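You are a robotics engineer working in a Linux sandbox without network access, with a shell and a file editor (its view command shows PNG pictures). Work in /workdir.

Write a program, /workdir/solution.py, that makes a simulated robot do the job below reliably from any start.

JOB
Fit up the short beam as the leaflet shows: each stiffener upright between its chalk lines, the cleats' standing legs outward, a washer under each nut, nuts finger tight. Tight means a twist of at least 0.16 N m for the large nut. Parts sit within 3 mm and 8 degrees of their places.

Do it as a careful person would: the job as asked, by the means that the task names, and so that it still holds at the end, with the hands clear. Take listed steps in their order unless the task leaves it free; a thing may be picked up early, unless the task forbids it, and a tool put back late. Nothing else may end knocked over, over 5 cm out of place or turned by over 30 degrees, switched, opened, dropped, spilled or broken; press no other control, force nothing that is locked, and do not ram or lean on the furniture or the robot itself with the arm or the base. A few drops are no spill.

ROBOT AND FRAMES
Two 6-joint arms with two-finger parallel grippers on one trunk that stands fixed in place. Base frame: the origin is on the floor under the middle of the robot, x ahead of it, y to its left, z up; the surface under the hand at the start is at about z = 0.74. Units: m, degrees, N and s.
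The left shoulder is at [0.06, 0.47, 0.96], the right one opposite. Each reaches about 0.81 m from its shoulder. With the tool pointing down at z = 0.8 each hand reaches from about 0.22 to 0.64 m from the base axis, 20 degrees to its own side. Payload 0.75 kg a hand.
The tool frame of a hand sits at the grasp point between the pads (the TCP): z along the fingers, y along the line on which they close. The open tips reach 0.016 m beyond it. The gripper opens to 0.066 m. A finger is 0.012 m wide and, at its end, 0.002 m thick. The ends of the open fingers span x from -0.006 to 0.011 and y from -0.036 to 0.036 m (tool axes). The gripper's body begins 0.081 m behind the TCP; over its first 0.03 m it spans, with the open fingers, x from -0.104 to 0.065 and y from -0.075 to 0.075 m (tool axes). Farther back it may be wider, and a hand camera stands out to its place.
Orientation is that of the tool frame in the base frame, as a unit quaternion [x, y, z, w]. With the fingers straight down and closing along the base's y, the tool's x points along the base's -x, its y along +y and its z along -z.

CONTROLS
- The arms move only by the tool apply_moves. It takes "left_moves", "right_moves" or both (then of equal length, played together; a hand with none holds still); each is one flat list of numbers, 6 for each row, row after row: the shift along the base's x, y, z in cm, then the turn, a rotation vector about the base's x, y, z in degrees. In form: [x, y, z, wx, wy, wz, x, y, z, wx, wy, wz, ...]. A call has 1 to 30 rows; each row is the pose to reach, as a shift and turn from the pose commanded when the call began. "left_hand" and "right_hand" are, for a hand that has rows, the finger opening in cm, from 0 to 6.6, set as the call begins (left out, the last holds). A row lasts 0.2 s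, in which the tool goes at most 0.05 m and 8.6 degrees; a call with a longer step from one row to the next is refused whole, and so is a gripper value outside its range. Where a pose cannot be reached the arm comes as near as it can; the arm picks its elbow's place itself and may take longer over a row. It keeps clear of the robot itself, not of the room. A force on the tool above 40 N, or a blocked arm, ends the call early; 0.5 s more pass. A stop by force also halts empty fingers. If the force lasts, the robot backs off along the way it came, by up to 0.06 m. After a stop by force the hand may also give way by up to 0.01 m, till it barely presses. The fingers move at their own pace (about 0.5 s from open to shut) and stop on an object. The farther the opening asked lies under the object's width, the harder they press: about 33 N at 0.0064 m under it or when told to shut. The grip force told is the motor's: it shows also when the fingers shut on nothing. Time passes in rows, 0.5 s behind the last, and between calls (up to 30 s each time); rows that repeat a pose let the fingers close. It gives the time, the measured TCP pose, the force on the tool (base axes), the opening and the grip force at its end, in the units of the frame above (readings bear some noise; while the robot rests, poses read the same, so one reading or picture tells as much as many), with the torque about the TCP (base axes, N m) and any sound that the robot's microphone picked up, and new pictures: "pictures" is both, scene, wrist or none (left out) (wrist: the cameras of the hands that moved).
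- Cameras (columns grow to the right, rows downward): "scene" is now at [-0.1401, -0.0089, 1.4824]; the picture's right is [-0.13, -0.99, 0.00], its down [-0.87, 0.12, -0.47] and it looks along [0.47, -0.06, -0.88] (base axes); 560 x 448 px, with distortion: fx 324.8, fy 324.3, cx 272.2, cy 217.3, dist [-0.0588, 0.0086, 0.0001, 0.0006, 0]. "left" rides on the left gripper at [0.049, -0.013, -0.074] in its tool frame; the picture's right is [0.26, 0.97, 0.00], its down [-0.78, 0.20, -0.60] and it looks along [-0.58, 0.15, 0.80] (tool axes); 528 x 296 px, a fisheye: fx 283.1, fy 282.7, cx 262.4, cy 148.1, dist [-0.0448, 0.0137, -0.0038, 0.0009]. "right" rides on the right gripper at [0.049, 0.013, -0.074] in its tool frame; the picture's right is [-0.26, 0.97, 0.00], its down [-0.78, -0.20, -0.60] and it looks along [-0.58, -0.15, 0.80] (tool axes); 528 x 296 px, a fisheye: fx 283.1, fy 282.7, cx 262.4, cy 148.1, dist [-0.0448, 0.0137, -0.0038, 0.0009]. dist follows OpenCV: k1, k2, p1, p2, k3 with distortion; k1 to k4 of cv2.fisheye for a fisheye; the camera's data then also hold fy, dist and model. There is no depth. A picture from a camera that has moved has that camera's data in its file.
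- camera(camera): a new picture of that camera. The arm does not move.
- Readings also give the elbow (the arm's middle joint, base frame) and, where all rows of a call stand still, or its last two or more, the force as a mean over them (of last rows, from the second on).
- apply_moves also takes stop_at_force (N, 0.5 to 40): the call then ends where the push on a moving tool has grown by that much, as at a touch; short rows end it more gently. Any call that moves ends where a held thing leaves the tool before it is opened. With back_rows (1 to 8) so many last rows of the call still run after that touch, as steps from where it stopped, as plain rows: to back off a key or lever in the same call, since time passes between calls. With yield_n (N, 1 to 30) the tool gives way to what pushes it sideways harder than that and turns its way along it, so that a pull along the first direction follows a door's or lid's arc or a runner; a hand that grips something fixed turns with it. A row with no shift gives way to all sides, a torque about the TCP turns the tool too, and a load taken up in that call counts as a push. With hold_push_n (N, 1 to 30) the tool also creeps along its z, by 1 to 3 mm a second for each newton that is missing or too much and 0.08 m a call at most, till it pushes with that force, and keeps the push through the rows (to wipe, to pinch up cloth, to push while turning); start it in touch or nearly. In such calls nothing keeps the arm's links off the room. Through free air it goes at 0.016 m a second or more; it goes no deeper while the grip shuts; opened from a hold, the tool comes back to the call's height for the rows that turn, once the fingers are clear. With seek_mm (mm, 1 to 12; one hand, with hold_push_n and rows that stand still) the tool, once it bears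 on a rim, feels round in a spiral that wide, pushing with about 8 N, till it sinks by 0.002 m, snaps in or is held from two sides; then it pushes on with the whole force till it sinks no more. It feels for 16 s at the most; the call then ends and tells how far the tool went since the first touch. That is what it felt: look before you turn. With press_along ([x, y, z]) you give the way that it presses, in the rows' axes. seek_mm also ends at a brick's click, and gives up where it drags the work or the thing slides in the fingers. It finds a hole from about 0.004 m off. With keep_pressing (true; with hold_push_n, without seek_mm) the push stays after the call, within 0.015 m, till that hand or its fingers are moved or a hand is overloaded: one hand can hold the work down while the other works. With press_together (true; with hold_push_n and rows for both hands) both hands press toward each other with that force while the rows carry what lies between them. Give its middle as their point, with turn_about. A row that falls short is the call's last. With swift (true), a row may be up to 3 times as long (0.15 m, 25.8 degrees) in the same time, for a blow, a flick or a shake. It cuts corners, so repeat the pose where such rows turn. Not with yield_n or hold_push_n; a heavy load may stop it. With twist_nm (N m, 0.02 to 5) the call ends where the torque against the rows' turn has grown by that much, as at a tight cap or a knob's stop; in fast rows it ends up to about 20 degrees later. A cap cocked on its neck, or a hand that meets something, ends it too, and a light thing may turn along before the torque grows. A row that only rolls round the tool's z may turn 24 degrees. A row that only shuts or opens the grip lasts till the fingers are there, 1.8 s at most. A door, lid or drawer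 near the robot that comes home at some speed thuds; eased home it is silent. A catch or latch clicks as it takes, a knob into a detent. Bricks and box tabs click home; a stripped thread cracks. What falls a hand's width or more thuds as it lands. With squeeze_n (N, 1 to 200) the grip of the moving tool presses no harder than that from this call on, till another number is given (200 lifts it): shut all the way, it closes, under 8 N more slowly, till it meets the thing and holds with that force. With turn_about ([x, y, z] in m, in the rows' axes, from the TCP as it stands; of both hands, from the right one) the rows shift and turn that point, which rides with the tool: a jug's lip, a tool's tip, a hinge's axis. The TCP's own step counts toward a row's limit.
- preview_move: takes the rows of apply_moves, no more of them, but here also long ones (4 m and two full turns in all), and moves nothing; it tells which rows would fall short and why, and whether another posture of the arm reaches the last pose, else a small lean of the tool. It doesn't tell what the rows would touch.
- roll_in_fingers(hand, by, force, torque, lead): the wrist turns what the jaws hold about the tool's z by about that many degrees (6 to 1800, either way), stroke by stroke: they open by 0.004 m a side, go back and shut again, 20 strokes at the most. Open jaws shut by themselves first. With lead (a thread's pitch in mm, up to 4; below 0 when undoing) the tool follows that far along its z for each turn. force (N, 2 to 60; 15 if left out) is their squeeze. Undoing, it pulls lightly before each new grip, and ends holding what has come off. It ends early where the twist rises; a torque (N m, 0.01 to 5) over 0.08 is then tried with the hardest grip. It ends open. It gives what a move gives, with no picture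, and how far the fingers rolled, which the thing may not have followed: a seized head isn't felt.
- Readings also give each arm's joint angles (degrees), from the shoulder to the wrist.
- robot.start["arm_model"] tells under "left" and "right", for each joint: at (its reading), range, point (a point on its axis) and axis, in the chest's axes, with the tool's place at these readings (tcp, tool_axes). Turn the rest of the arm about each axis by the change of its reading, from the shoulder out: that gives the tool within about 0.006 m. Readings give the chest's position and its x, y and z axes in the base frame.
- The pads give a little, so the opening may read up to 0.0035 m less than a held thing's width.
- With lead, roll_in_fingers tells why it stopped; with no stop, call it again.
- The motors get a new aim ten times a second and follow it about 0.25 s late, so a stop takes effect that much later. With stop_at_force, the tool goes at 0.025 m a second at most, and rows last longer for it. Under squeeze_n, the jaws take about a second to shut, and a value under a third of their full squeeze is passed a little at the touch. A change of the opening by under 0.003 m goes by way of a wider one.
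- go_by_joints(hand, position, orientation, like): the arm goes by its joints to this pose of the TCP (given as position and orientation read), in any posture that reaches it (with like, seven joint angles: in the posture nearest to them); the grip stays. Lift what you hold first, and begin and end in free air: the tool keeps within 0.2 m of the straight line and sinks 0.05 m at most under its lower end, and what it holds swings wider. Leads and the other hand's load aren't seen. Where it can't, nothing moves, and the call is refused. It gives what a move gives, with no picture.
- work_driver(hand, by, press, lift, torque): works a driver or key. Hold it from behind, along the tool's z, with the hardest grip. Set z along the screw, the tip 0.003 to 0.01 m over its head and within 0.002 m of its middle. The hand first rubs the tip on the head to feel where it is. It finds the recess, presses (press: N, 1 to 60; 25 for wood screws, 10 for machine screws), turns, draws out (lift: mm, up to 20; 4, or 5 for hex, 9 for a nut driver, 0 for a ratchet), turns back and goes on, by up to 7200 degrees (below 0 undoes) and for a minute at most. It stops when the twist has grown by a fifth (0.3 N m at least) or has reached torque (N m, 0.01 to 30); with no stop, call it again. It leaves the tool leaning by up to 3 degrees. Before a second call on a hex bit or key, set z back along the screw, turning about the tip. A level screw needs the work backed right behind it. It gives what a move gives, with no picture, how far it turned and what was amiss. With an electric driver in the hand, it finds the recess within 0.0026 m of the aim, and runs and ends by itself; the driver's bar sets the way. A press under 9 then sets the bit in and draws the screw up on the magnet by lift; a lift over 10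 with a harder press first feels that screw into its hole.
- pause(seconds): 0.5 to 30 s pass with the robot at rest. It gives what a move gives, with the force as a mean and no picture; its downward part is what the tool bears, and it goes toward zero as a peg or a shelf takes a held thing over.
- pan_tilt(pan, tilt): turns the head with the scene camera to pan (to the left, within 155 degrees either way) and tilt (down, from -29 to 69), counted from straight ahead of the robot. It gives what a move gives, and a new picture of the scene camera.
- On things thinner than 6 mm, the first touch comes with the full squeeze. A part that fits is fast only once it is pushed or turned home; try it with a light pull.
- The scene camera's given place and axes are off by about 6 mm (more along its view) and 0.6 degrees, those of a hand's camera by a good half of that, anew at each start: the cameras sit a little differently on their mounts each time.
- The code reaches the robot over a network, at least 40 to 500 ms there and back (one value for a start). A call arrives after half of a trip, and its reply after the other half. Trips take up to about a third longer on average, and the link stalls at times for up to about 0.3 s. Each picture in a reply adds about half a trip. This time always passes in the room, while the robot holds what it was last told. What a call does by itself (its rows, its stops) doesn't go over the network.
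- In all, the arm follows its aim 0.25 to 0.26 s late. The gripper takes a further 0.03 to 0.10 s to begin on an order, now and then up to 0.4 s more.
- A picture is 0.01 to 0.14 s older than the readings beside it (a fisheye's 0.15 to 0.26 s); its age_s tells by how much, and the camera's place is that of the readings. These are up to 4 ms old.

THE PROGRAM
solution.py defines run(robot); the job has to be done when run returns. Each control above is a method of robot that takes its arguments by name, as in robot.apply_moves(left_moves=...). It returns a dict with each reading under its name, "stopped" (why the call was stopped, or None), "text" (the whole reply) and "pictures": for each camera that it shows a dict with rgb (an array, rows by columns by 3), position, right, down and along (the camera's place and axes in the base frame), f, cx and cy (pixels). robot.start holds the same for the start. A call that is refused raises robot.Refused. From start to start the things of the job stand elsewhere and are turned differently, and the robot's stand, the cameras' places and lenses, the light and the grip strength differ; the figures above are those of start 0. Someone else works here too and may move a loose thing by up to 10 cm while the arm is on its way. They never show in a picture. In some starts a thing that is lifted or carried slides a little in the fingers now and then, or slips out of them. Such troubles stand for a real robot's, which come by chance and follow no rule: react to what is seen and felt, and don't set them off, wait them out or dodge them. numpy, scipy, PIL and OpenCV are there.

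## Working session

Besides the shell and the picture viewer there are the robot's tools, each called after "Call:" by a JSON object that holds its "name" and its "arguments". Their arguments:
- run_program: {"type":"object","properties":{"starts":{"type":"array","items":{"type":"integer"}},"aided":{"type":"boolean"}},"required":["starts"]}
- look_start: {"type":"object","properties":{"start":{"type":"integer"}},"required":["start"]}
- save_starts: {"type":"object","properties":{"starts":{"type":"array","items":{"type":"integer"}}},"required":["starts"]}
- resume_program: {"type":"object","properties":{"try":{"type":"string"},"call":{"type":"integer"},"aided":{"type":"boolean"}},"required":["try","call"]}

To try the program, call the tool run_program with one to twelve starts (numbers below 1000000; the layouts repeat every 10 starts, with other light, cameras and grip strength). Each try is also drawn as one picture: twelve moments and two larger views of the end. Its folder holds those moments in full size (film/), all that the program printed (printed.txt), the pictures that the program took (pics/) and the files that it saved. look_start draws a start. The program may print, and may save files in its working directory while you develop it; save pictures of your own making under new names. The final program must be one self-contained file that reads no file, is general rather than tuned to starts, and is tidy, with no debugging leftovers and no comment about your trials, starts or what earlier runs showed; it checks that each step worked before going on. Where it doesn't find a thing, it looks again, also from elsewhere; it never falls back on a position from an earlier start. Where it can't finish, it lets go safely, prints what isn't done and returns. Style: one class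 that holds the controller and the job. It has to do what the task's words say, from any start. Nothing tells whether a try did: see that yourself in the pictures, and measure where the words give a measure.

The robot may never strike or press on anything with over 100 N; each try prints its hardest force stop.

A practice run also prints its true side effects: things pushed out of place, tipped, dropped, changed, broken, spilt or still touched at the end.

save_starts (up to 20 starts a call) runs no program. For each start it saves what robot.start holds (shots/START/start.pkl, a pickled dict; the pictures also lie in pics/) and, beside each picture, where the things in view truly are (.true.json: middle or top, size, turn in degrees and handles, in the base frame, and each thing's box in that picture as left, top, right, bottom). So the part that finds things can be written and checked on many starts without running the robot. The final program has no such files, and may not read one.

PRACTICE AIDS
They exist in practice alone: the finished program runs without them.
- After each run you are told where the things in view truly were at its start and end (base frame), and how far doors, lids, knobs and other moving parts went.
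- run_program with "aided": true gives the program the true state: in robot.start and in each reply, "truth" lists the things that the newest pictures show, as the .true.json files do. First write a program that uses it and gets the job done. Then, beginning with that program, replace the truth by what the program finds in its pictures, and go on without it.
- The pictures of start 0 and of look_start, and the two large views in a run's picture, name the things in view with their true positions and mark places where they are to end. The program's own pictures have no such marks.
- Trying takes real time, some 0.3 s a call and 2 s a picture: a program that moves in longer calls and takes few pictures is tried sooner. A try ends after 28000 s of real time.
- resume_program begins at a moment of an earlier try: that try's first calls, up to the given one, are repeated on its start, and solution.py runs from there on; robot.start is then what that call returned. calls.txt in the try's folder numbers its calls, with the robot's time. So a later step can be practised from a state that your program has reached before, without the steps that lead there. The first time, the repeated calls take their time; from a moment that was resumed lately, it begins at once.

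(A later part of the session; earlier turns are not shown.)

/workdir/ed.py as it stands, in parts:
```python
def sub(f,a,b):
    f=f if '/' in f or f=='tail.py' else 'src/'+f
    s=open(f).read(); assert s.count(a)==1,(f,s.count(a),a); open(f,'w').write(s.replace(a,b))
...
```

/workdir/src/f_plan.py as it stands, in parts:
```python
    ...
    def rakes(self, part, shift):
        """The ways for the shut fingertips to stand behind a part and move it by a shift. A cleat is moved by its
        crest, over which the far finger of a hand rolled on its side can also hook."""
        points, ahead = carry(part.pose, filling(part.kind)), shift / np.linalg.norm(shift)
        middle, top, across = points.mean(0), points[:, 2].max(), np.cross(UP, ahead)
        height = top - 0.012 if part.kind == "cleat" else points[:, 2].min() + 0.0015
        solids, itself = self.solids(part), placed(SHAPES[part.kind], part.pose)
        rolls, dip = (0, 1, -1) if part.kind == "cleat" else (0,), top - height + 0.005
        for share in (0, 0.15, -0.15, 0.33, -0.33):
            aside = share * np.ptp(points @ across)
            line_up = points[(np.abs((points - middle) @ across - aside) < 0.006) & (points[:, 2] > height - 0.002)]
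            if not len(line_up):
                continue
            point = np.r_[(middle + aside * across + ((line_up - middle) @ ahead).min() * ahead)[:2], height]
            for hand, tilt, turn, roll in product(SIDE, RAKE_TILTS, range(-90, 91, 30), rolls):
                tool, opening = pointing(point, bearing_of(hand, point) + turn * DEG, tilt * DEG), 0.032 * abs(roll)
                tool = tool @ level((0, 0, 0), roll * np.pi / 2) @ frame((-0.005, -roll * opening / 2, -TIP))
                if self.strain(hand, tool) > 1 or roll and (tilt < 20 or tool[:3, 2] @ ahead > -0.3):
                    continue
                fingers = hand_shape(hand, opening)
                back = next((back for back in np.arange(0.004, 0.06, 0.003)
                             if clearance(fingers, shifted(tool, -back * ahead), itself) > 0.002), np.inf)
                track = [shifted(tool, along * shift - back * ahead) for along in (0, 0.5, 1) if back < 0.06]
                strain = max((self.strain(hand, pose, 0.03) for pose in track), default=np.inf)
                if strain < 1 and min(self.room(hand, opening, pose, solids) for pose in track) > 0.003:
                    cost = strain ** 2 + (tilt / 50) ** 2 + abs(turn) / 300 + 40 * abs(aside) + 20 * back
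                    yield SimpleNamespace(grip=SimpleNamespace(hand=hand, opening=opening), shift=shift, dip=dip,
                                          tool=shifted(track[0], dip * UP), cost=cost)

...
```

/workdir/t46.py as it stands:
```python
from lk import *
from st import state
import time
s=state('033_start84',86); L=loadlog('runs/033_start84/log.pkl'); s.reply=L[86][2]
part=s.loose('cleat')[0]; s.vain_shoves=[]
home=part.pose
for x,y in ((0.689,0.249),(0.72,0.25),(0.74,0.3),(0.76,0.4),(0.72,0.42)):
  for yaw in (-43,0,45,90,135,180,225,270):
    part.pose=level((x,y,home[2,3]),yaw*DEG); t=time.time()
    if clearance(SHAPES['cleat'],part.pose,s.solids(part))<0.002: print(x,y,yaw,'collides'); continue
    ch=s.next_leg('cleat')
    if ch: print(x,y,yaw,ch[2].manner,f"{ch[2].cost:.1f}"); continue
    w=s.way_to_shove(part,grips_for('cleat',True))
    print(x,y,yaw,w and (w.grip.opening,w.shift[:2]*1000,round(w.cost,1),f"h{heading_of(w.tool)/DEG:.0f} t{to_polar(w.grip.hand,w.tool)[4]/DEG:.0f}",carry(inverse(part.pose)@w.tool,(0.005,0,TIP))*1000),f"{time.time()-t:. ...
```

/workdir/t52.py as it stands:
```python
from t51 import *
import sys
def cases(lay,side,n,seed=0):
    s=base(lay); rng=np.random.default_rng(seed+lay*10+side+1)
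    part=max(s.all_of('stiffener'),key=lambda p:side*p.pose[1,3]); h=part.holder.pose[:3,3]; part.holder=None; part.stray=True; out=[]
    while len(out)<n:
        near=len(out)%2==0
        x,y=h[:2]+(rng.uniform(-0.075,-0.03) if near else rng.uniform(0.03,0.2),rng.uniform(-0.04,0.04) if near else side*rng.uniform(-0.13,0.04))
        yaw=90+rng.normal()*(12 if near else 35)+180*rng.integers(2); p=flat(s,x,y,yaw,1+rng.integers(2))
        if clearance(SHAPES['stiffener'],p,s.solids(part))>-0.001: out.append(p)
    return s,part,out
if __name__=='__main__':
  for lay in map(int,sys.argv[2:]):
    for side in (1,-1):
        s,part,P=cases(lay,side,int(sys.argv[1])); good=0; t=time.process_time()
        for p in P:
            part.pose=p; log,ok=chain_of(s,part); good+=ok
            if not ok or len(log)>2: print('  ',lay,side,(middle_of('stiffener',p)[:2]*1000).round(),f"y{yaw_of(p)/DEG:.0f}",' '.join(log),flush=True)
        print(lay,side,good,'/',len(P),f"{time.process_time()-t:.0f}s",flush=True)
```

```bash
cd /workdir && python3 - <<'E'
from ed import *
sub('src/f_plan.py',"for pose in track) > 0.003:","for pose in track) > 0.0018:")
E
./build.sh; nproc; (OMP_NUM_THREADS=1 timeout 500 python3 t52.py 12 5 > mc_a.txt 2>&1 &) ; (OMP_NUM_THREADS=1 timeout 500 python3 t46.py > mc_b.txt 2>&1 &); cat t51.py; cat runs/039_start1015/printed.txt; cat runs/039_start1015/calls.txt | head -60
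```

```text
2
# fallen stiffener near its holder: planning chain
from t32 import *
RUN={0:'033_start80',1:'033_start81',3:'033_start83',4:'033_start84',5:'033_start85',8:'033_start88',9:'033_start89',6:'033_start86'}
def base(lay):
    s=state(RUN[lay],20); s.reply=None
    for a in s.arms.values(): a.part=None
    return s
def flat(s,x,y,yaw,rest):
    p=frame((0,0,0),rot_z(yaw*DEG)@RESTS['stiffener'][rest]); m=middle_of('stiffener',p)
    return shifted(p,np.array([x,y,s.beam[2,3]-BEARER+0.004])-m)
def chain_of(s,part,verbose=False):
    log=[]
    for k in range(8):
        grips,_=rescue_grips('stiffener',rest_of('stiffener',part.pose))
        takes=s.ways_to_take(part,grips,0.03,0)[:12]
        if takes and s.can_lift(part,part.pose):
            t=next((t for t in takes if s.meeting(t.grip)),None)
            return log+['TAKE' if t else 'TAKE-nomeet'],bool(t)
        leg=takes and s.detour(part,takes,[],True)
        if leg: sh=(leg.put-leg.take.tool)[:3,3]; log.append(f"drag{sh[:2]*1000}")
        elif w:=s.way_to_shove(part,grips): sh=0.9*w.shift; log.append(f"shove{w.shift[:2]*1000} {w.grip.hand[0]} t{to_polar(w.grip.hand,w.tool)[4]/DEG:.0f} h{heading_of(w.tool)/DEG:.0f}")
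        else: return log+['NOWAY'],False
        part.pose=shifted(part.pose,sh)
    return log+['LOOP'],False
if __name__=='__main__':
    s=base(5); print(s.beam[:3,3]*1000,s.bench.low*1000,s.bench.high*1000); print((s.bench.corners[s.bench.corners[:,2]<0.8][:,:2]*1000).round().tolist())
    off=s.beam[:3,3]-(0.445,-0.05,0.752)
    part=max(s.all_of('stiffener'),key=lambda p:p.pose[1,3]); print(part.holder.pose[:3,3]*1000); part.holder=None; part.stray=True
    for rest in (1,2):
        part.pose=flat(s,0.254+off[0],0.293+off[1],-101,rest); t=time.time()
        print('clear',clearance(SHAPES['stiffener'],part.pose,s.solids(part)),'depth',depth_in(s.bench, carry(part.pose, SHAPES[part.kind].points[::3]) + 0.05 * UP).min())
        side=part.pose[:3,0]; sl=s.slides(part,np.arctan2(side[1],side[0])); print('slides',[((p-part.pose)[:2,3]*1000).round().tolist() for p,r in sl])
        print(chain_of(s,part),time.time()-t)
Trouble: the left arm's move ended early: stopped in row 11 (left hand): the held thing left the tool; the commanded pose is now the measured one
Trouble: no way was found to move a stiffener
Trouble: no way was found to move a stiffener
Trouble: no way was found to move a stiffener
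Trouble: no way was found to move a stiffener
Trouble: no way was found to move a stiffener
Not done: 2 x stiffener, 2 x cleat, 4 x washer, 4 x nut
1 1.9 s go_by_joints
2 3.6 s go_by_joints
3 4.8 s pan_tilt
4 5.5 s camera
5 6.1 s camera
6 18.7 s apply_moves
7 21.9 s apply_moves
8 27.2 s apply_moves
9 30.4 s apply_moves
10 33.1 s apply_moves
11 37.5 s apply_moves
12 40.5 s apply_moves
13 44.0 s apply_moves
14 49.3 s apply_moves
15 52.5 s apply_moves
16 55.2 s apply_moves
17 59.2 s apply_moves
18 64.4 s apply_moves
19 66.3 s apply_moves
20 67.7 s apply_moves
21 69.2 s apply_moves
22 70.2 s apply_moves
23 72.9 s apply_moves
24 73.7 s apply_moves
25 74.7 s apply_moves
26 75.6 s apply_moves
27 76.4 s go_by_joints
28 80.1 s apply_moves
29 99.0 s apply_moves
30 99.0 s camera
31 112.6 s apply_moves
32 135.7 s apply_moves
33 140.3 s apply_moves
34 161.3 s apply_moves
35 166.1 s apply_moves
36 185.4 s apply_moves
37 189.6 s apply_moves
38 205.9 s apply_moves
39 212.7 s apply_moves
40 215.1 s apply_moves
41 226.0 s apply_moves
42 228.7 s apply_moves
43 238.7 s apply_moves
44 241.5 s apply_moves
45 251.8 s apply_moves
46 254.5 s apply_moves
47 267.9 s apply_moves
48 270.6 s apply_moves
49 281.2 s apply_moves
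50 284.0 s apply_moves
51 295.2 s apply_moves
```

View /workdir/runs/039_start1010/film.png

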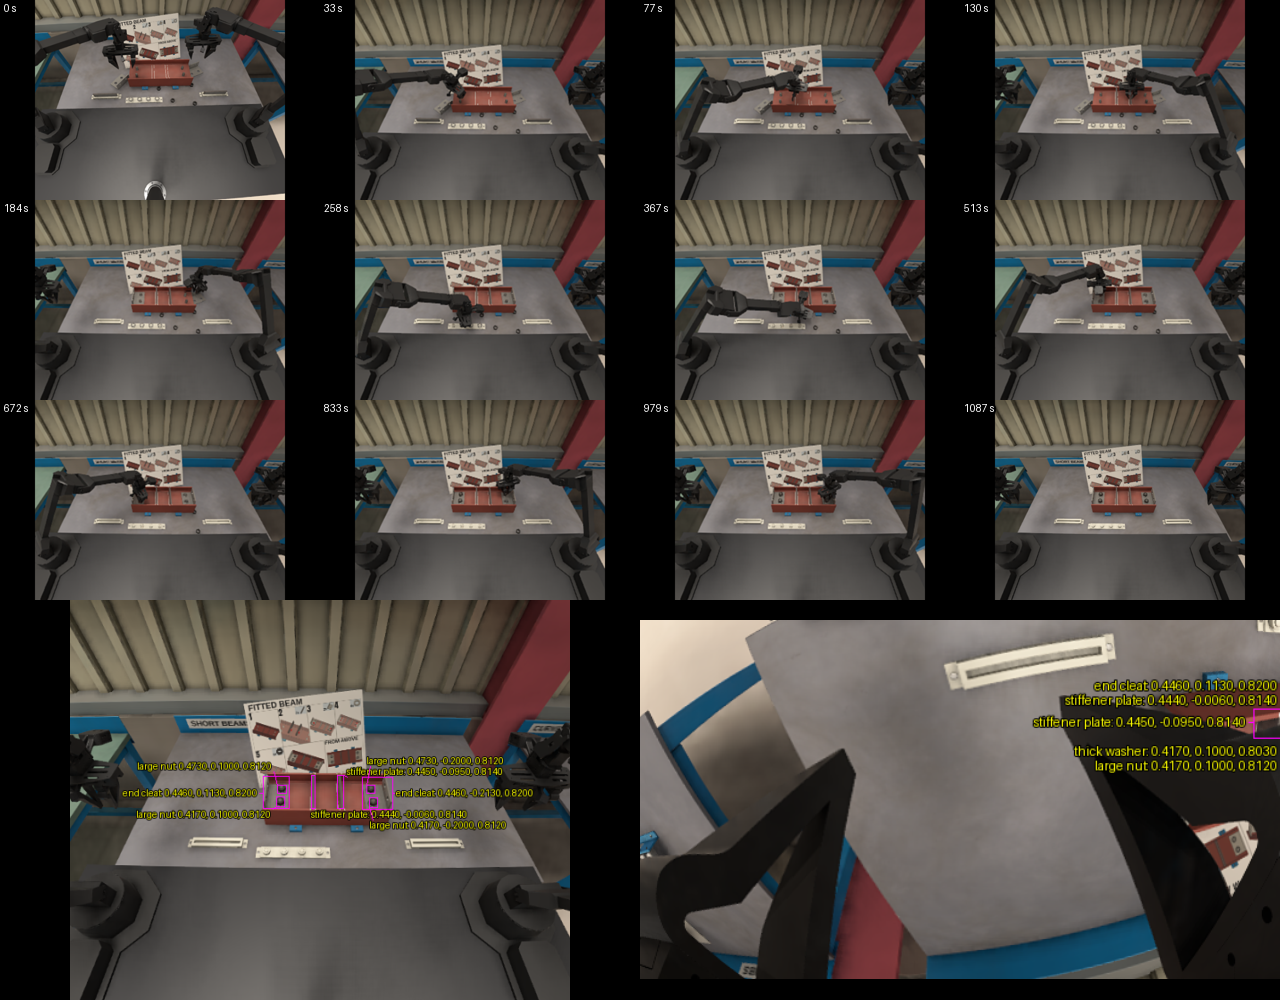

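```bash
cd /workdir && cat src/e_find.py; cat x4.py; sed -n 1,60p src/d_control.py
```

```text
    # ------------------------------------------------------------ finding things

    def add(self, kind, pose, holder=None, stray=False):
        """A stray has fallen, and may lie anywhere in any attitude. The allowance is how far along the beam
        the hand has to aim beside a stiffener's seat for it to end up there."""
        self.things.append(SimpleNamespace(kind=kind, pose=pose, holder=holder, stray=stray, seat=None,
                                           seen_close=False, confirmed=False, tight=False, allowance=0.0))
        return self.things[-1]

    def forget(self, part):
        self.things, self.searched = [thing for thing in self.things if thing is not part], False
        if part.stray and self.dropped is None:
            self.dropped = part.pose[:3, 3]

    def lose(self, part, point):
        """Forgets a part that has fallen from a point, and notes the place below it."""
        self.forget(part)
        over_beam = depth_in(placed(CHANNEL, self.beam)[0], point[None] + 0.03 * UP)[0] > 0
        self.dropped = np.r_[point[:2], self.beam[2, 3] + (WEB_TOP if over_beam else -BEARER)]

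    def all_of(self, kind):
        return [thing for thing in self.things if thing.kind == kind]

    def seat_of(self, part):
        return self.beam @ KINDS[part.kind].seats[part.seat]

    def loose(self, kind):
        return [part for part in self.all_of(kind) if part.seat is None]

    def missing(self, kind):
        return len(KINDS[kind].seats) - len(self.all_of(kind))

    def scene_picture(self):
        """A picture from the head, with its pose put right by the beam, and the parked hands masked out."""
        pic = picture(self.robot.camera(camera="scene")["pictures"]["scene"])
        spread = adjoint(inverse(self.beam) @ pic.pose) @ spread_of(0.008, 0.8)
        fit = search(pic, SHAPES["beam"], self.beam, spread, self.solids(fixed=False))
        if fit and fit.share > 0.5:
            pic.pose = self.beam @ inverse(fit.pose) @ pic.pose
        for hand in SIDE:
            cover_solids(pic, placed(hand_shape(hand, 0.066), self.tool(hand)), 4)
        return pic

    def find_workplace(self):
        """Finds the beam, the leaflet and the bench."""
        for pan, tilt in ((0, 50), (0, 42), (15, 55), (-15, 55)):
            fit = find_beam(picture(self.robot.pan_tilt(pan=pan, tilt=tilt)["pictures"]["scene"]))
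            if fit:
                break
        else:
            raise RuntimeError("the beam was not found")
        self.beam = self.beam_guess = level((*fit.pose[:2, 3], BENCH_Z + BEARER), wrap(yaw_of(fit.pose), np.pi))
        pic = self.scene_picture()
        cover_solids(pic, placed(SHAPES["beam"], self.beam), 1)
        if fit := find_leaflet(pic, self.beam):
            cover_solids(pic, placed(SHAPES["leaflet"], self.add("leaflet", fit.pose).pose))
        self.bench = find_bench(pic, self.beam)

    def notice_fixtures(self, pic):
        """Adds the washers' rack and the stiffeners' holders, with what they hold, if they are still unknown."""
        for kind, count, form, content in (("rack", 1, "rack", "washer"), ("holder", 1, "full holder", "stiffener"),
                                           ("holder", 2, "full holder", "stiffener")):
            if len(self.all_of(kind)) >= count or not self.missing(content):
                continue
            view = copied(pic)
            cover_solids(view, self.solids(fixed=False) + placed(SHAPES["beam"], self.beam), 1)
            keep_to(view, self.bench)
            if fit := find_fixture(view, form, self.beam):
                fixture = self.add(kind, level((*fit.pose[:2, 3], self.beam[2, 3] - BEARER), yaw_of(fit.pose)))
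                for place in (PEGS if kind == "rack" else [SLOT])[:self.missing(content)]:
                    self.add(content, fixture.pose @ place, fixture)

    def notice_stowed(self, pic):
        """Adds a stiffener that has fallen back into its holder, or a washer onto a peg of the rack."""
        for holder in self.all_of("holder"):
            if self.missing("stiffener") and self.is_new("stiffener", holder.pose @ SLOT):
                fit = search(pic, SHAPES["full holder"], holder.pose, spread_of((0.002, 0.002, 0.0005), 0.5))
                if fit and fit.size > 30 and fit.share > 0.8 and rim_shade(pic, fit.pose) < 0.85:
                    self.add("stiffener", holder.pose @ SLOT, holder)
        for rack, peg in product(self.all_of("rack"), PEGS):
            if self.missing("washer") and self.is_new("washer", rack.pose @ peg):
                spread = spread_of((0.003, 0.003, 0.0005), 0.5)
                fit = search(pic, SHAPES["washer"], rack.pose @ peg, spread, self.solids(rack))
                if fit and fit.quality > 0.6 and self.convincing_stray(pic, "washer", fit):
                    self.add("washer", level(fit.pose[:3, 3]), rack)

    def convincing(self, pic, kind, fit):
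        if kind == "nut" and not pic.fisheye and (fit.quality < 0.56 or darkness(pic, self.beam, fit.pose) > 0.7):
            return False
        if kind == "nut" and pic.fisheye and self.on_bench(fit.pose):
            return fit.size > 8 and fit.share > 0.7 and contrast(pic, fit.pose) < 0.68
        return fit.size > 4 and fit.share > 0.66 and fit.quality > 0.48

    def ground(self, *without):
        return ground_map(self.solids(*without), self.beam[2, 3] - BEARER)

    def search_area(self, pic):
        """The room over the bench; a hand's camera also sees the strip that the robot hides from its head."""
        return hull(np.r_[self.bench.corners, self.bench.corners - (0.05 * pic.fisheye, 0, 0)])

    def is_new(self, kind, pose):
        """Whether a place is neither that of a known part nor one where a close look has just found none."""
        others = self.all_of(kind) + [part for part in self.refuted if part.kind == kind]
        return all(middles_apart(kind, part.pose, pose) > 0.018 for part in others)

    def spot(self, pic, kind, known):
        """The poses of what looks like a part of a kind on the bench, best first; of the things known only these."""
        pic, area, found = copied(pic), self.search_area(pic), []
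        cover_solids(pic, self.solids(*known, fixed=False))
        cover_solids(pic, placed(SHAPES["beam"], self.beam), 1)
        keep_to(pic, area)
        for fit in scan(pic, kind, self.beam, area):
            others = [body for pose in found for body in placed(SHAPES[kind], shifted(pose, -0.002 * UP))]
            if self.convincing(pic, kind, fit) and clearance(SHAPES[kind], fit.pose, others) > -0.001:
                found.append(level((*fit.pose[:2, 3], self.beam[2, 3] - BEARER), yaw_of(fit.pose)))
        return found

    def unexplained(self, pic, kind, *without):
        """A picture without the known things; of those on which a part of this kind may lie, only without the edges."""
        pic, solids, light = copied(pic), self.solids(*without), not KINDS[kind].mass
        mask_edges(pic, SHAPES["beam"], self.beam, solids)
        for thing in self.things:
            if any(thing is other for other in without):
                continue
            below = self.dropped is not None and apart(thing.pose, frame(self.dropped)) < 0.12
            bears = (thing.kind == "cleat" and below) if kind == "stiffener" else (thing.kind == "rack" and light)
            if thing.seat is not None or bears:
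                mask_edges(pic, SHAPES[thing.kind], thing.pose, solids)
            else:
                cover_solids(pic, placed(SHAPES[thing.kind], thing.pose), 3)
        return pic

    @staticmethod
    def convincing_stray(pic, kind, fit):
        """Whether a fit rests on enough edges, and on edges that run in more than one direction."""
        length = np.ptp(SHAPES[kind].edges[:, :2]) * pic.focal[0] / np.linalg.norm((fit.pose - pic.pose)[:3, 3])
        least, most = np.linalg.eigvalsh(fit.info[:3, :3])[1:]
        if kind == "nut" and contrast(pic, fit.pose) > 0.85 or fit.size < length * (0.7 if kind == "washer" else 0.35):
            return False
        ample = min(fit.size / 150, 1) * pic.fisheye * (KINDS[kind].mass > 0)
        return (fit.share > 0.78 - 0.08 * ample and fit.quality > 0.45 - 0.03 * ample
                and least > most * (0.03 if pic.fisheye else 0.18))

    def spans_beam(self, kind, fit):
        """Whether a fit is that of a stiffener standing square in the beam, where the flanges hide its ends."""
        pose = inverse(self.beam) @ fit.pose
        within = (np.abs(pose[:3, 3] - WEB_TOP * UP) < (0.004, 0.13, 0.003)).all() and abs(pose[0, 0]) > 0.98
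        return kind == "stiffener" and within and lean_of(pose) < 3 * DEG and fit.share > 0.92 and fit.size > 40

    def strays_in(self, view, kind, area, leaning, *without):
        """The convincing fits of a fallen part within an area of an unexplained picture, best first."""
        fits = rummage(view, kind, self.ground(*without), area, self.solids(*without), leaning)
        return [fit for fit in fits if self.convincing_stray(view, kind, fit) or self.spans_beam(kind, fit)]

    def notice(self, pic, kind):
        """Adds the loose parts of a kind that a picture shows, in place of any that have gone from the bench."""
        fixture, count = {"stiffener": ("holder", 2), "washer": ("rack", 1)}.get(kind, (None, 0))
        astray = self.dropped is not None or fixture and len(self.all_of(fixture)) == count
        if astray and self.missing(kind) and (pic.fisheye or KINDS[kind].mass):
            for leaning in (False, True)[:1 + pic.fisheye]:
                for fit in self.strays_in(self.unexplained(pic, kind), kind, self.search_area(pic), leaning):
                    if self.is_new(kind, fit.pose):
                        self.add(kind, fit.pose, stray=True)
                        return
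        if fixture:
            return
        known = [part for part in self.loose(kind) if self.on_bench(part.pose) and not part.stray]
        found, view = self.spot(pic, kind, known), copied(pic)
        cover_solids(view, self.solids(*known), 1)
        gone = [part for part in known if all(apart(part.pose, pose) > 0.018 for pose in found)
                and in_view(view, pixels_of(view, part.pose[None, :3, 3]), 10)[0]]
        for pose in found[:len(KINDS[kind].seats)]:
            if self.is_new(kind, pose):
                if not self.missing(kind) and gone:
                    self.forget(gone.pop())
                if self.missing(kind):
                    self.add(kind, pose, stray=self.dropped is not None)

    def notice_seated(self, pic, kind):
        """Adds a part that has fallen right onto its studs."""
        for index, rise in product(self.open_seats(kind), (0.012, 0.006, 0.0) if kind == "nut" else (0.0,)):
            seat = KINDS[kind].seats[index]
            pose = shifted(self.beam @ seat, rise * UP)
            likely = self.dropped is not None and (kind != "nut" or apart(pose, frame(self.dropped)) < 0.03)
            if likely and kind != "stiffener" and self.missing(kind) and index in self.open_seats(kind):
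                part = self.add(kind, pose)
                part.seat = index
                if kind == "nut" and not self.sight_nut(pic, part, 0.78):
                    self.forget(part)
                elif kind != "nut" and not self.is_seated(pic, part, seat, share=0.78):
                    self.forget(part)

    def survey(self):
        for hand in SIDE:
            self.park(hand)
        pic = self.scene_picture()
        self.notice_fixtures(pic)
        for kind in ("nut", "cleat", "stiffener", "washer"):
            if self.missing(kind) or any(self.on_bench(part.pose) for part in self.loose(kind)):
                self.notice(pic, kind)

    def peer_at(self, point, distance=0.17, shun=None):
        """Brings the better placed hand's camera to look at a point, if need be from aside of the line that is the
        x axis of a pose. Gives its picture, or None."""
        views = []
        for hand, tilt, turn in product(SIDE, (-20, -5, 10, 25, 40), (0, 40, -40, 90, -90)):
            tool = pointing(point, bearing_of(hand, point) + turn * DEG, tilt * DEG)
            tool = tool @ frame((0.3 * distance, 0, -distance))
            for _ in range(3):
                tool = tool @ frame(np.array([0.4, 0, -1]) * (self.aloft(hand, tool) - tool)[2, 3])
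            strain = self.strain(hand, tool)
            if strain < 0.9 and self.room(hand, 0.066, tool, self.solids()) > 0.01:
                aside = 1 if shun is None else np.linalg.norm((inverse(shun) @ tool @ MOUNT[hand])[1:3, 3]) / 0.1
                cost = strain + (tilt + 20) / 40 + abs(turn) / 90 + 4 * max(1 - aside, 0)
                views.append(SimpleNamespace(hand=hand, tool=tool, cost=cost))
        if not views:
            return None
        view = cheapest(views)
        self.use(view.hand)
        self.travel(view.hand, view.tool, opening=0.066, look=True)
        return self.look(view.hand)

    def identify(self, pics, part):
        """Finds how a part lies about its believed place, as all the pictures bear out best. Tells if it is there."""
        kind, middle, solids, options = part.kind, middle_of(part.kind, part.pose), self.solids(part), []
        views = [self.unexplained(pic, kind, part) for pic in pics]
        reach = np.array([1, 1, 4]) * (0.06 if KINDS[kind].mass else 0.025)
        for leaning, view in product((False, True), views):
            if leaning and options and cheapest(options).share > 0.85:
                break
            fits = self.strays_in(view, kind, box(middle - reach, middle + reach), leaning, part)[:12]
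            believed = search(view, SHAPES[kind], part.pose, spread_of(0.001, 0.5), solids)
            for fit in fits + [believed] * bool(believed and believed.share > 0.88 and believed.size > 18):
                checks = [refine(other, SHAPES[kind], fit.pose, spread_of(0.0015, 1), solids) for other in views]
                checks = [check for check in checks if check and check.size > 0.3 * fit.size]
                if (share := min((check.share for check in checks), default=0)) > 0.62:
                    cost = -sum(check.value - 0.3 * check.size for check in checks)
                    options.append(SimpleNamespace(pose=fit.pose, share=share, cost=cost))
        if options:
            part.pose, part.stray, part.seen_close = cheapest(options).pose, True, True
        return bool(options)

    def confirm(self, part):
        """Looks closely at a part from two sides; if it is not there, what else the pictures show takes its place."""
        pics, shun, part.seen_close = [], None, False
        while len(pics) < 2 and not part.seen_close:
            if not (pic := self.peer_at(middle_of(part.kind, part.pose), 0.14, shun)):
                break
            pics, shun = pics + [pic], frame(pic.pose[:3, 3], part.pose[:3, :3])
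            self.sight_part(pic, part, 0.025)
        part.confirmed = part.seen_close or self.identify(pics, part)
        if not part.confirmed:
            self.forget(part)
            self.refuted.append(part)
            for pic in pics[-1:]:
                self.notice(pic, part.kind)

    def scout(self, kind):
        """Searches where a part fell, then with the head, then with the hands' cameras in the beam and all over."""
        x, y, z = self.beam[:3, 3]
        points, self.refuted = [None], []
        if self.dropped is not None:
            below = [holder.pose for holder in self.all_of("holder") if apart(holder.pose, frame(self.dropped)) < 0.04]
            beside = [carry(pose, (0, aside, 0)) for pose in below for aside in (-0.07, 0.07) if kind == "stiffener"]
            in_beam = list(carry(self.beam, [(0, along, WEB_TOP) for along in (-0.12, 0.12, 0)]))
            points = [self.dropped, *beside, None, *in_beam]
        grid = np.array([(row, y + across, z - BEARER) for across in (-0.24, -0.06, 0.12, 0.3, 0.48, -0.42)
                         for row in (max(self.bench.low[0], 0.22) + 0.03, x - 0.12, x + 0.02, x + 0.14)])
        near = np.linalg.norm(grid - self.dropped, axis=1) if self.dropped is not None else grid[:, 0]
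        for point in points + list(grid[np.argsort(near, kind="stable")]):
            checked = self.all_of(kind)
            if point is None:
                self.survey()
            elif pic := self.peer_at(point):
                self.notice_fixtures(pic)
                self.notice_stowed(pic)
                self.notice_seated(pic, kind)
                self.notice(pic, kind)
            for _ in range(4):
                if fresh := [part for part in self.loose(kind) if all(part is not other for other in checked)]:
                    checked.append(fresh[0])
                    self.confirm(fresh[0])
            if not self.missing(kind):
                self.dropped = None
                break
        else:
            self.dropped = self.beam[:3, 3] + WEB_TOP * UP if self.dropped is None else self.dropped
        self.searched = True

    def look(self, hand):
        """The hand's picture, with the camera's pose checked against the beam and what it holds found anew."""
        arm, pic = self.arms[hand], self.hand_picture(hand)
        rest = copied(pic)
        if arm.part:
            thing, tool = SHAPES[arm.part.kind], self.tool(hand)
            spread = adjoint(inverse(arm.hold)) @ spread_of((0.001, 0.0003, 0.001), (1, 1.5, 0.4))
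            fits = [search(pic, thing, tool @ arm.hold, spread * (k, 1, k, 1, k, 1)) for k in (1, 4)]
            fit = max(filter(None, fits), key=lambda fit: fit.value + 2 * (fit is fits[0]), default=None)
            if fit and fit.share > 0.6:
                arm.hold = inverse(tool) @ fit.pose
            cover_solids(rest, placed(thing, tool @ arm.hold), 3)
        self.sight_beam(hand, rest)
        pic.pose = rest.pose
        return pic

    def sight_stray(self, pic, part):
        """Like sight_part, for a fallen part whose attitude is known."""
        kind, view = part.kind, self.unexplained(pic, part.kind, part)
        fit = polish_fallen(view, kind, part.pose, self.ground(part), self.solids(part))
        if not fit or fit.share < 0.62 or middles_apart(kind, fit.pose, part.pose) > 0.008:
            return False
        if np.linalg.norm(gap(part.pose, fit.pose)[3:]) < np.pi / 2:
            part.pose = fit.pose
        return True

    def sight_part(self, pic, part, reach=0.012):
        """Finds a resting part's exact pose near where it is believed to be. Returns whether it is there."""
        if part.stray:
            return part.seen_close and self.sight_stray(pic, part)
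        kind, pose, blockers = part.kind, part.pose, self.solids(part)
        if kind == "stiffener" and part.holder:
            kind, pose, blockers = "full holder", part.pose @ inverse(SLOT), []
        within = 180 if kind == "nut" or part.kind != "stiffener" and not part.seen_close else 8
        found = hunt(pic, edge_field(pic), SHAPES[kind], pose, yaws_of(kind, within), reach)
        fits = [polish(pic, SHAPES[kind], start, blockers, 0.001) for _, start in [(0, pose)] + found[:3]]
        fit = max(filter(None, fits), key=lambda fit: fit.value, default=None)
        expected = fit and part.kind == "stiffener" and apart(fit.pose, pose) < 0.006 and fit.share > 0.62
        if not fit or not (self.convincing(pic, kind, fit) or expected):
            return False
        if kind == "full holder":
            part.holder.pose, fit.pose = fit.pose, fit.pose @ SLOT
            fit = refine(pic, SHAPES["stiffener"], fit.pose, spread_of((0.0005, 0.0003, 0.0003), 0.2),
                         self.solids(part), reaches=(4, 3)) or fit
        turn = wrap(yaw_of(fit.pose) - yaw_of(part.pose), PERIOD[part.kind] * DEG) * (part.kind != "washer")
        part.pose, part.seen_close = level(fit.pose[:3, 3], yaw_of(part.pose) + turn), True
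        return True

class Full(Dev):
    def stand_up(s,part):
        LOG(s.tag(),'STANDUP',part.kind,rest_of(part.kind,part.pose),s.rel(part.pose),s.true(part.kind,part.pose)); return super().stand_up(part)
def run(robot):
    s=Full(robot)
    try: s.do_job()
    except SystemExit: pass
    except Exception: LOG(traceback.format_exc()); raise
    finally: LOG(s.tag(),'END',{k:s.undone(k) for k in STEPS},f"cpu {time.process_time():.0f}")


# ---------------------------------------------------------------- the controller and the job

PARKED = {hand: pointing((0.25, 0.47 * side, 1.02)) for hand, side in SIDE.items()}
SAFE_HEIGHT, INSET, PRESS, LIFT_TORQUE = 0.11, 0.018, 0.006, 9.9
RAKE_TILTS = 0, -15, -30, 12, 24, 34, 44, 52
TIGHT, WRIST_FRICTION, SHORT_STROKE, FAIR_STROKE = 0.24, 0.03, 32 * DEG, 44 * DEG
VIEWS = [(-0.12, 0.17, 0.23, -25, 10, 0.066), (-0.07, 0.2, 0.18, -80, 0, 0.045), (-0.1, 0.12, 0.15, 20, 15, 0.066),
         (-0.12, 0.1, 0.18, -30, -15, 0.03), (-0.03, 0.15, 0.135, -45, 20, 0.066)]


def cheapest(options):
    return min(options, key=lambda option: option.cost, default=None)


def flood(cells, room_at, most):
    """The cells of a grid that have room and lie up to so many steps from these, nearest first, as (x, y, steps)."""
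    table, seen = [(x, y, 0) for x, y in cells], set(cells)
    for x, y, steps in table:
        for cell in ((x + 1, y), (x - 1, y), (x, y + 1), (x, y - 1)) if steps < most else ():
            if cell not in seen and room_at(*cell) is not None:
                seen.add(cell)
                table.append((*cell, steps + 1))
    return table


class BeamFitter:
    """Finds the parts, moves the arms by what the hand cameras see, and fits up the beam."""

    def __init__(self, robot):
        self.robot, self.reply = robot, robot.start
        self.arms = {hand: SimpleNamespace(
            aim=read_pose(robot.start, hand), aim_known=False, opening=0.066, part=None, grip=None, hold=None,
            halt=None, load=0.0, strength=LIFT_TORQUE, trim=np.zeros((2, 6)), offsets=np.zeros(6), mount=np.eye(4),
            base=np.zeros(3), slack=np.zeros(6)) for hand in SIDE}
        self.beam, self.beam_guess, self.bench, self.sightings, self.things = None, None, None, [], []
        self.searched, self.inspected, self.dropped, self.refuted = False, False, None, []
        self.faults = RuntimeError, ValueError, cv2.error, robot.Refused
        self.errors, self.doubt = np.zeros(36), np.diag(self.error_priors() ** 2)

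    # ------------------------------------------------------------ calibration

    @staticmethod
    def error_priors():
        """Likely sizes of the errors: the beam's pose, then each arm's joints, camera mount and base."""
        mount = 0.0025, 0.0025, 0.004, 0.25 * DEG, 0.25 * DEG, 0.25 * DEG
        arm = np.r_[np.array([1.2, 1.0, 1.0, 2.5, 2.0, 3.0]) * DEG, mount, 0.0012, 0.0012, 0.0004]
        return np.r_[0.008, 0.008, 0.003, 0.05 * DEG, 0.05 * DEG, 1 * DEG, arm, arm]

    @staticmethod
    def slots(hand):
        first = 6 if hand == "left" else 21
        return slice(first, first + 6), slice(first + 6, first + 12), slice(first + 12, first + 15)

    def tool_at(self, hand, q):
        arm = self.arms[hand]
        return shifted(forward(hand, q + arm.offsets), arm.base)

    def mount(self, hand):
```

```bash
cd /workdir && cat tail.py; cat mc_a.txt mc_b.txt
```

```text
# ======== development tail
import pickle, time, traceback, os, sys
np.set_printoptions(precision=1,suppress=True,linewidth=250)
NAMES={'stiffener plate':'stiffener','end cleat':'cleat','thick washer':'washer','large nut':'nut'}
class Rec:
    def __init__(s,robot):
        s._r=robot; s.start=robot.start; s.Refused=robot.Refused; s._f=open('log.pkl','wb'); s.n=0; s.truth=[]; s._put('start',{},robot.start)
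    def _put(s,name,kw,r):
        r=dict(r); s.truth=r.get('truth') or s.truth; s.time=r.get('time_s',getattr(s,'time',0))
        r['pictures']={k:{**{a:b for a,b in p.items() if a!='rgb'},'png':cv2.imencode('.png',p['rgb'][:,:,::-1])[1].tobytes()} for k,p in r.get('pictures',{}).items()}
        pickle.dump((name,kw,r),s._f); s._f.flush()
    def __getattr__(s,name):
        def f(**kw):
            r=getattr(s._r,name)(**kw); s.n+=1; s._put(name,kw,r)
            snd=[l for l in r['text'].split('\n') if 'sound' in l or 'heard' in l]
            if r.get('stopped') or snd: LOG(f"   !{s.n}",(r.get('stopped') or '')[:110],*snd)
            return r
        return f
_lf=[]
def LOG(*a):
    if not _lf: _lf.append(open('dev.txt','w'))
    print(*a,file=_lf[0],flush=True)
def show(pic,items,name=None,s=1.5):
    im=cv2.resize(np.clip(pic.rgb[:,:,::-1]*(0.75+0.25*pic.free[...,None]),0,255).astype(np.uint8),None,fx=s,fy=s,interpolation=cv2.INTER_CUBIC).copy()
    for k,(thing,pose,*b) in enumerate(items):
        e=seen_edges(pic,thing,pose,b[0] if b else ())
        if len(e):
            for p in pixels_of(pic,carry(pose,e[:,:3])): cv2.circle(im,tuple(np.rint(((p+0.5)*s-0.5)*16).astype(int).tolist()),12,[(0,255,0),(255,0,255),(0,255,255),(255,255,0)][k%4],-1,cv2.LINE_AA,4)
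    if name: cv2.imwrite(name,im)
    return im
class Dev(BeamFitter):
    def __init__(s,robot): super().__init__(Rec(robot)); os.makedirs('ov',exist_ok=True); s.lastfit=None
    def tag(s): return f"{s.robot.n}/{s.robot.time:.0f}s"
    def rel(s,pose): p=inverse(s.beam)@pose; return f"{p[:3,3]*1000} y{yaw_of(p)/DEG:.0f}"+f" L{lean_of(p)/DEG:.0f}"*bool(lean_of(p)>0.1)
    def true(s,kind,pose):
        t=[t for t in s.robot.truth if NAMES.get(t['name'])==kind.split()[-1]]
        if not t: return ''
        t=min(t,key=lambda t:np.linalg.norm(t['centre'][:2]-pose[:2,3])); return f"true {t['centre'][:2]} z{t['foot_top_z'][0]} y{t['yaw']:.0f} t{t['tilt']}"
    def state(s):
        with open('states.pkl','ab') as f: pickle.dump((s.robot.n,{k:v for k,v in vars(s).items() if k not in('robot','reply','lastfit','faults','bf','prepare')}),f)
    def keep(s,pic,what,items,**more):
        show(pic,items,f"ov/{s.robot.n:04d}_{what}.jpg")
        with open('looks.pkl','ab') as f: pickle.dump(dict(n=s.robot.n,what=what,pose=pic.pose,free=np.packbits(pic.free),beam=s.beam,things=s.things,**more),f)
    def convincing(s,pic,kind,fit): s.lastfit=fit; return super().convincing(pic,kind,fit)
    def convincing_stray(s,pic,kind,fit):
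        r=super().convincing_stray(pic,kind,fit)
        if r or not s.lastfit: s.lastfit=fit
        return r
    def fs(s,f): return f"s{f.share:.2f} q{f.quality:.2f} n{f.size:.0f}" if f else 'nofit'
    def sight_beam(s,hand,pic): s.bf=super().sight_beam(hand,pic); return s.bf
    def learn_arm(s,h): r=super().learn_arm(h); LOG(s.tag(),'arm',h,r,s.beam[:3,3]*1000,s.arms[h].offsets/DEG,s.arms[h].mount[:3,3]*1000,s.arms[h].base*1000); return r
    def survey(s): super().survey(); LOG(s.tag(),'survey',' '.join(f"{t.kind[:2]}{np.rint(t.pose[:2,3]*1000).astype(int)}" for t in s.things if t.seat is None))
    def notice(s,pic,kind):
        n=len(s.things); super().notice(pic,kind); s.keep(pic,'notice_'+kind,[(SHAPES[t.kind],t.pose) for t in s.all_of(kind)])
        if pic.fisheye: LOG(s.tag(),'notice',kind,[(t.kind,s.rel(t.pose)) for t in s.things[n:]])
    def scout(s,kind):
        s.scouts=getattr(s,'scouts',0)
        super().scout(kind)
        if s.missing(kind):
            s.scouts+=1
            if s.scouts>=1: LOG('ABORT not found'); raise SystemExit
    def peer_at(s,*a,**k):
        if time.process_time()>1100: LOG('ABORT cpu'); raise SystemExit
        return super().peer_at(*a,**k)
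    def advance(s,kind): s.state(); return super().advance(kind)
    def next_leg(s,kind):
        t=time.process_time(); r=super().next_leg(kind)
        if r: p,i,l=r; LOG(s.tag(),'PLAN',kind,s.rel(p.pose),'->',i,l.manner,l.take.grip.hand,f"c{l.cost:.1f} t{to_polar(l.take.grip.hand,l.take.tool)[4]/DEG:.0f} h{heading_of(l.take.tool)/DEG:.0f}>{heading_of(l.put)/DEG:.0f} {time.process_time()-t:.0f}s")
        return r
    def look(s,h):
        a=s.arms[h]; b=a.hold; pic=super().look(h)
        if a.part:
            d=untwist(a.hold@inverse(b)); tool=s.tool(h)
            LOG(s.tag(),' held',(a.hold[:3,3]-b[:3,3])*1000,d[3:]/DEG,'same' if a.hold is b else '','beam',s.fs(s.bf),'at',s.rel(tool@a.hold),f"lean{lean_of(tool@a.hold)/DEG:.1f}",s.true(a.part.kind,tool))
            s.keep(pic,'held',[(SHAPES[a.part.kind],tool@a.hold),(SHAPES['beam'],s.beam,s.solids(fixed=False)+placed(SHAPES[a.part.kind],tool@a.hold))],hold=b,hand=h,kind=a.part.kind,tool=tool)
        return pic
    def sight_part(s,pic,part,*a):
        b=part.pose; s.lastfit=None; r=super().sight_part(pic,part,*a)
        LOG(s.tag(),' see',r,s.fs(s.lastfit),s.rel(part.pose),'moved',(part.pose-b)[:3,3]*1000,'beam',s.fs(s.bf),s.true(part.kind,part.pose))
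        s.keep(pic,'see',[(SHAPES[part.kind],s.lastfit.pose if s.lastfit else part.pose,s.solids(part))],guess=b,kind=part.kind); return r
    def grasp(s,part,grip):
        h=grip.hand
        try: super().grasp(part,grip)
        finally: LOG(s.tag(),' grasp w',s.reply[h+'_grip_width'],s.reply[h+'_finger_force'],'off',s.arms[h].part and untwist(s.arms[h].hold@grip.pose)[[0,2,4]]*(1000,1000,57))
    def move(s,h,goal,*a,**k):
        r=super().move(h,goal,*a,**k)
        if k.get('free')==False: LOG(s.tag(),'  contact move err',gap(goal,s.tool(h))[:3]*1000,'F',s.reply[h+'_force'],s.arms[h].part and s.rel(s.tool(h)@s.arms[h].hold))
        return r
    def is_seated(s,pic,part,seat,*a,**k):
        r=super().is_seated(pic,part,seat,*a,**k); LOG(s.tag(),' seated',r,s.rel(part.pose),f"lean{lean_of(part.pose)/DEG:.1f}",'beam',s.fs(s.bf),s.true(part.kind,part.pose))
        s.keep(pic,'seated',[(SHAPES[part.kind],part.pose,s.solids(part)),(SHAPES['beam'],s.beam,s.solids(fixed=False))],kind=part.kind); return r
    def confirm(s,part):
        t=time.process_time(); b=s.rel(part.pose); super().confirm(part)
        LOG(s.tag(),' CONFIRM',part.kind,b,'->',part.confirmed,s.rel(part.pose),s.true(part.kind,part.pose),f"{time.process_time()-t:.0f}s")
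    def identify(s,pics,part):
        r=super().identify(pics,part)
        for i,p in enumerate(pics): s.keep(p,f'id{i}',[(SHAPES[part.kind],part.pose,s.solids(part))],kind=part.kind)
        return r
    def way_to_shove(s,part,grips):
        w=super().way_to_shove(part,grips); LOG(s.tag(),'SHOVE',part.kind,s.rel(part.pose),w and (w.shift*1000,w.grip.hand,to_polar(w.grip.hand,w.tool)[4]/DEG)); return w
    def hand_over(s,giver,m): LOG(s.tag(),'HANDOVER',giver); return super().hand_over(giver,m)
    def put_aside(s,h): LOG(s.tag(),'PUTASIDE',h); return super().put_aside(h)
    def upgrade(s):
        for t in s.things: vars(t).setdefault('stray',False); vars(t).setdefault('confirmed',False); vars(t).setdefault('allowance',0.0)
        vars(s).setdefault('refuted',[])
        for a in s.arms.values(): vars(a).setdefault('grip',None); vars(a).setdefault('base',np.zeros(3))
        if len(s.errors)==30:
            s.errors=np.r_[s.errors[:18],0,0,0,s.errors[18:],0,0,0]; s.sightings=[(h,q,a,b) for h,q,t,a,b in s.sightings]; s.calibrate()
    def best_strokes(s,nut):
        t=time.process_time(); w=super().best_strokes(nut); LOG(s.tag(),' strokes',w and f"{w.grip.hand} t{to_polar(w.grip.hand,w.grip.pose)[4]/DEG:.0f} {(np.array([w.low,*w.turns,w.high])+heading_of(w.grip.pose))/DEG} op{w.opening} {time.process_time()-t:.0f}s"); return w
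    def sight_nut(s,pic,nut,*a):
        b=nut.pose; r=super().sight_nut(pic,nut,*a); LOG(s.tag(),f"  nut {r} z{(nut.pose-s.seat_of(nut))[2,3]*1000:.1f} d{(nut.pose-b)[:3,3]*1000} {wrap(yaw_of(nut.pose)-yaw_of(b),60*DEG)/DEG:.0f}",s.true('nut',nut.pose).split(']')[-1],'|',' '.join(getattr(s,'sk',[]))); s.sk=[]
        s.keep(pic,'nut',[(SHAPES['nut'],nut.pose,s.solids(nut))],guess=b); return r
    def stroke(s,nut,way,start,end,step,press=0.0):
        h=way.grip.hand; y=s.true('nut',nut.pose).split()[-2:-1]; r=super().stroke(nut,way,start,end,step,press); y2=s.true('nut',nut.pose).split()[-2:-1]
        d=f"{(float(y[0][1:])-float(y2[0][1:])+20)%360-20:.0f}" if y and y2 else ''
        s.sk=getattr(s,'sk',[])+[f"{(start-end)/DEG:.0f}>{d}:{s.twist_felt(h)*100:.0f}"+'!'*r[0]+f"w{s.reply[h+'_grip_width']*1000:.0f}"]; return r
    def tighten(s,*a): s.sk=getattr(s,'sk',[])+['T']; return super().tighten(*a)
def print(*a,**k):
    import builtins
    builtins.print(*a,**k)
    if 'file' not in k: LOG('PRINT',*a,*([traceback.format_exc()] if sys.exc_info()[0] not in (None,RuntimeError) else []))
def run(robot):
    s=Dev(robot)
    try: s.do_job()
    except Exception: LOG(traceback.format_exc()); raise
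    finally: LOG(s.tag(),'END',{k:s.undone(k) for k in STEPS})
   5 1 [249. 302.] y-91 shove[ 0. 60.] l t-15 h8 shove[ 0. 60.] l t-15 h-45 shove[ 0. 60.] l t-15 h-35 shove[52.4 29.3] l t-30 h-6 TAKE
   5 1 [232. 332.] y86 shove[ 0. 60.] l t-15 h-21 shove[ 0. 60.] l t-15 h-42 shove[33.5 49.8] l t-30 h-2 TAKE-nomeet
   5 1 [244. 325.] y86 shove[ 0. 60.] l t-15 h-50 shove[ 0. 60.] l t-15 h-42 shove[33.9 49.5] l t-30 h-34 TAKE
0.689 0.249 -43 (0.032, array([-43.9,  40.9]), np.float64(8.0), 'h-111 t0', array([35.2, -5.1, 46.1])) 1s
0.689 0.249 0 (0.032, array([-52.,  30.]), np.float64(8.4), 'h71 t0', array([ 35.9, -15.1,  46.1])) 1s
0.689 0.249 45 drag 5.5
0.689 0.249 90 drag 5.0
0.689 0.249 135 drag 6.2
0.689 0.249 180 drag 6.3
0.689 0.249 225 drag 5.0
0.689 0.249 270 (0.0, array([ 0., 60.]), np.float64(4.4), 'h-52 t34', array([65.5, -0. , 55. ])) 4s
0.72 0.25 -43 (0.032, array([-43.9,  40.9]), np.float64(11.7), 'h-112 t0', array([ 35.1, -41. ,  46.1])) 2s
```

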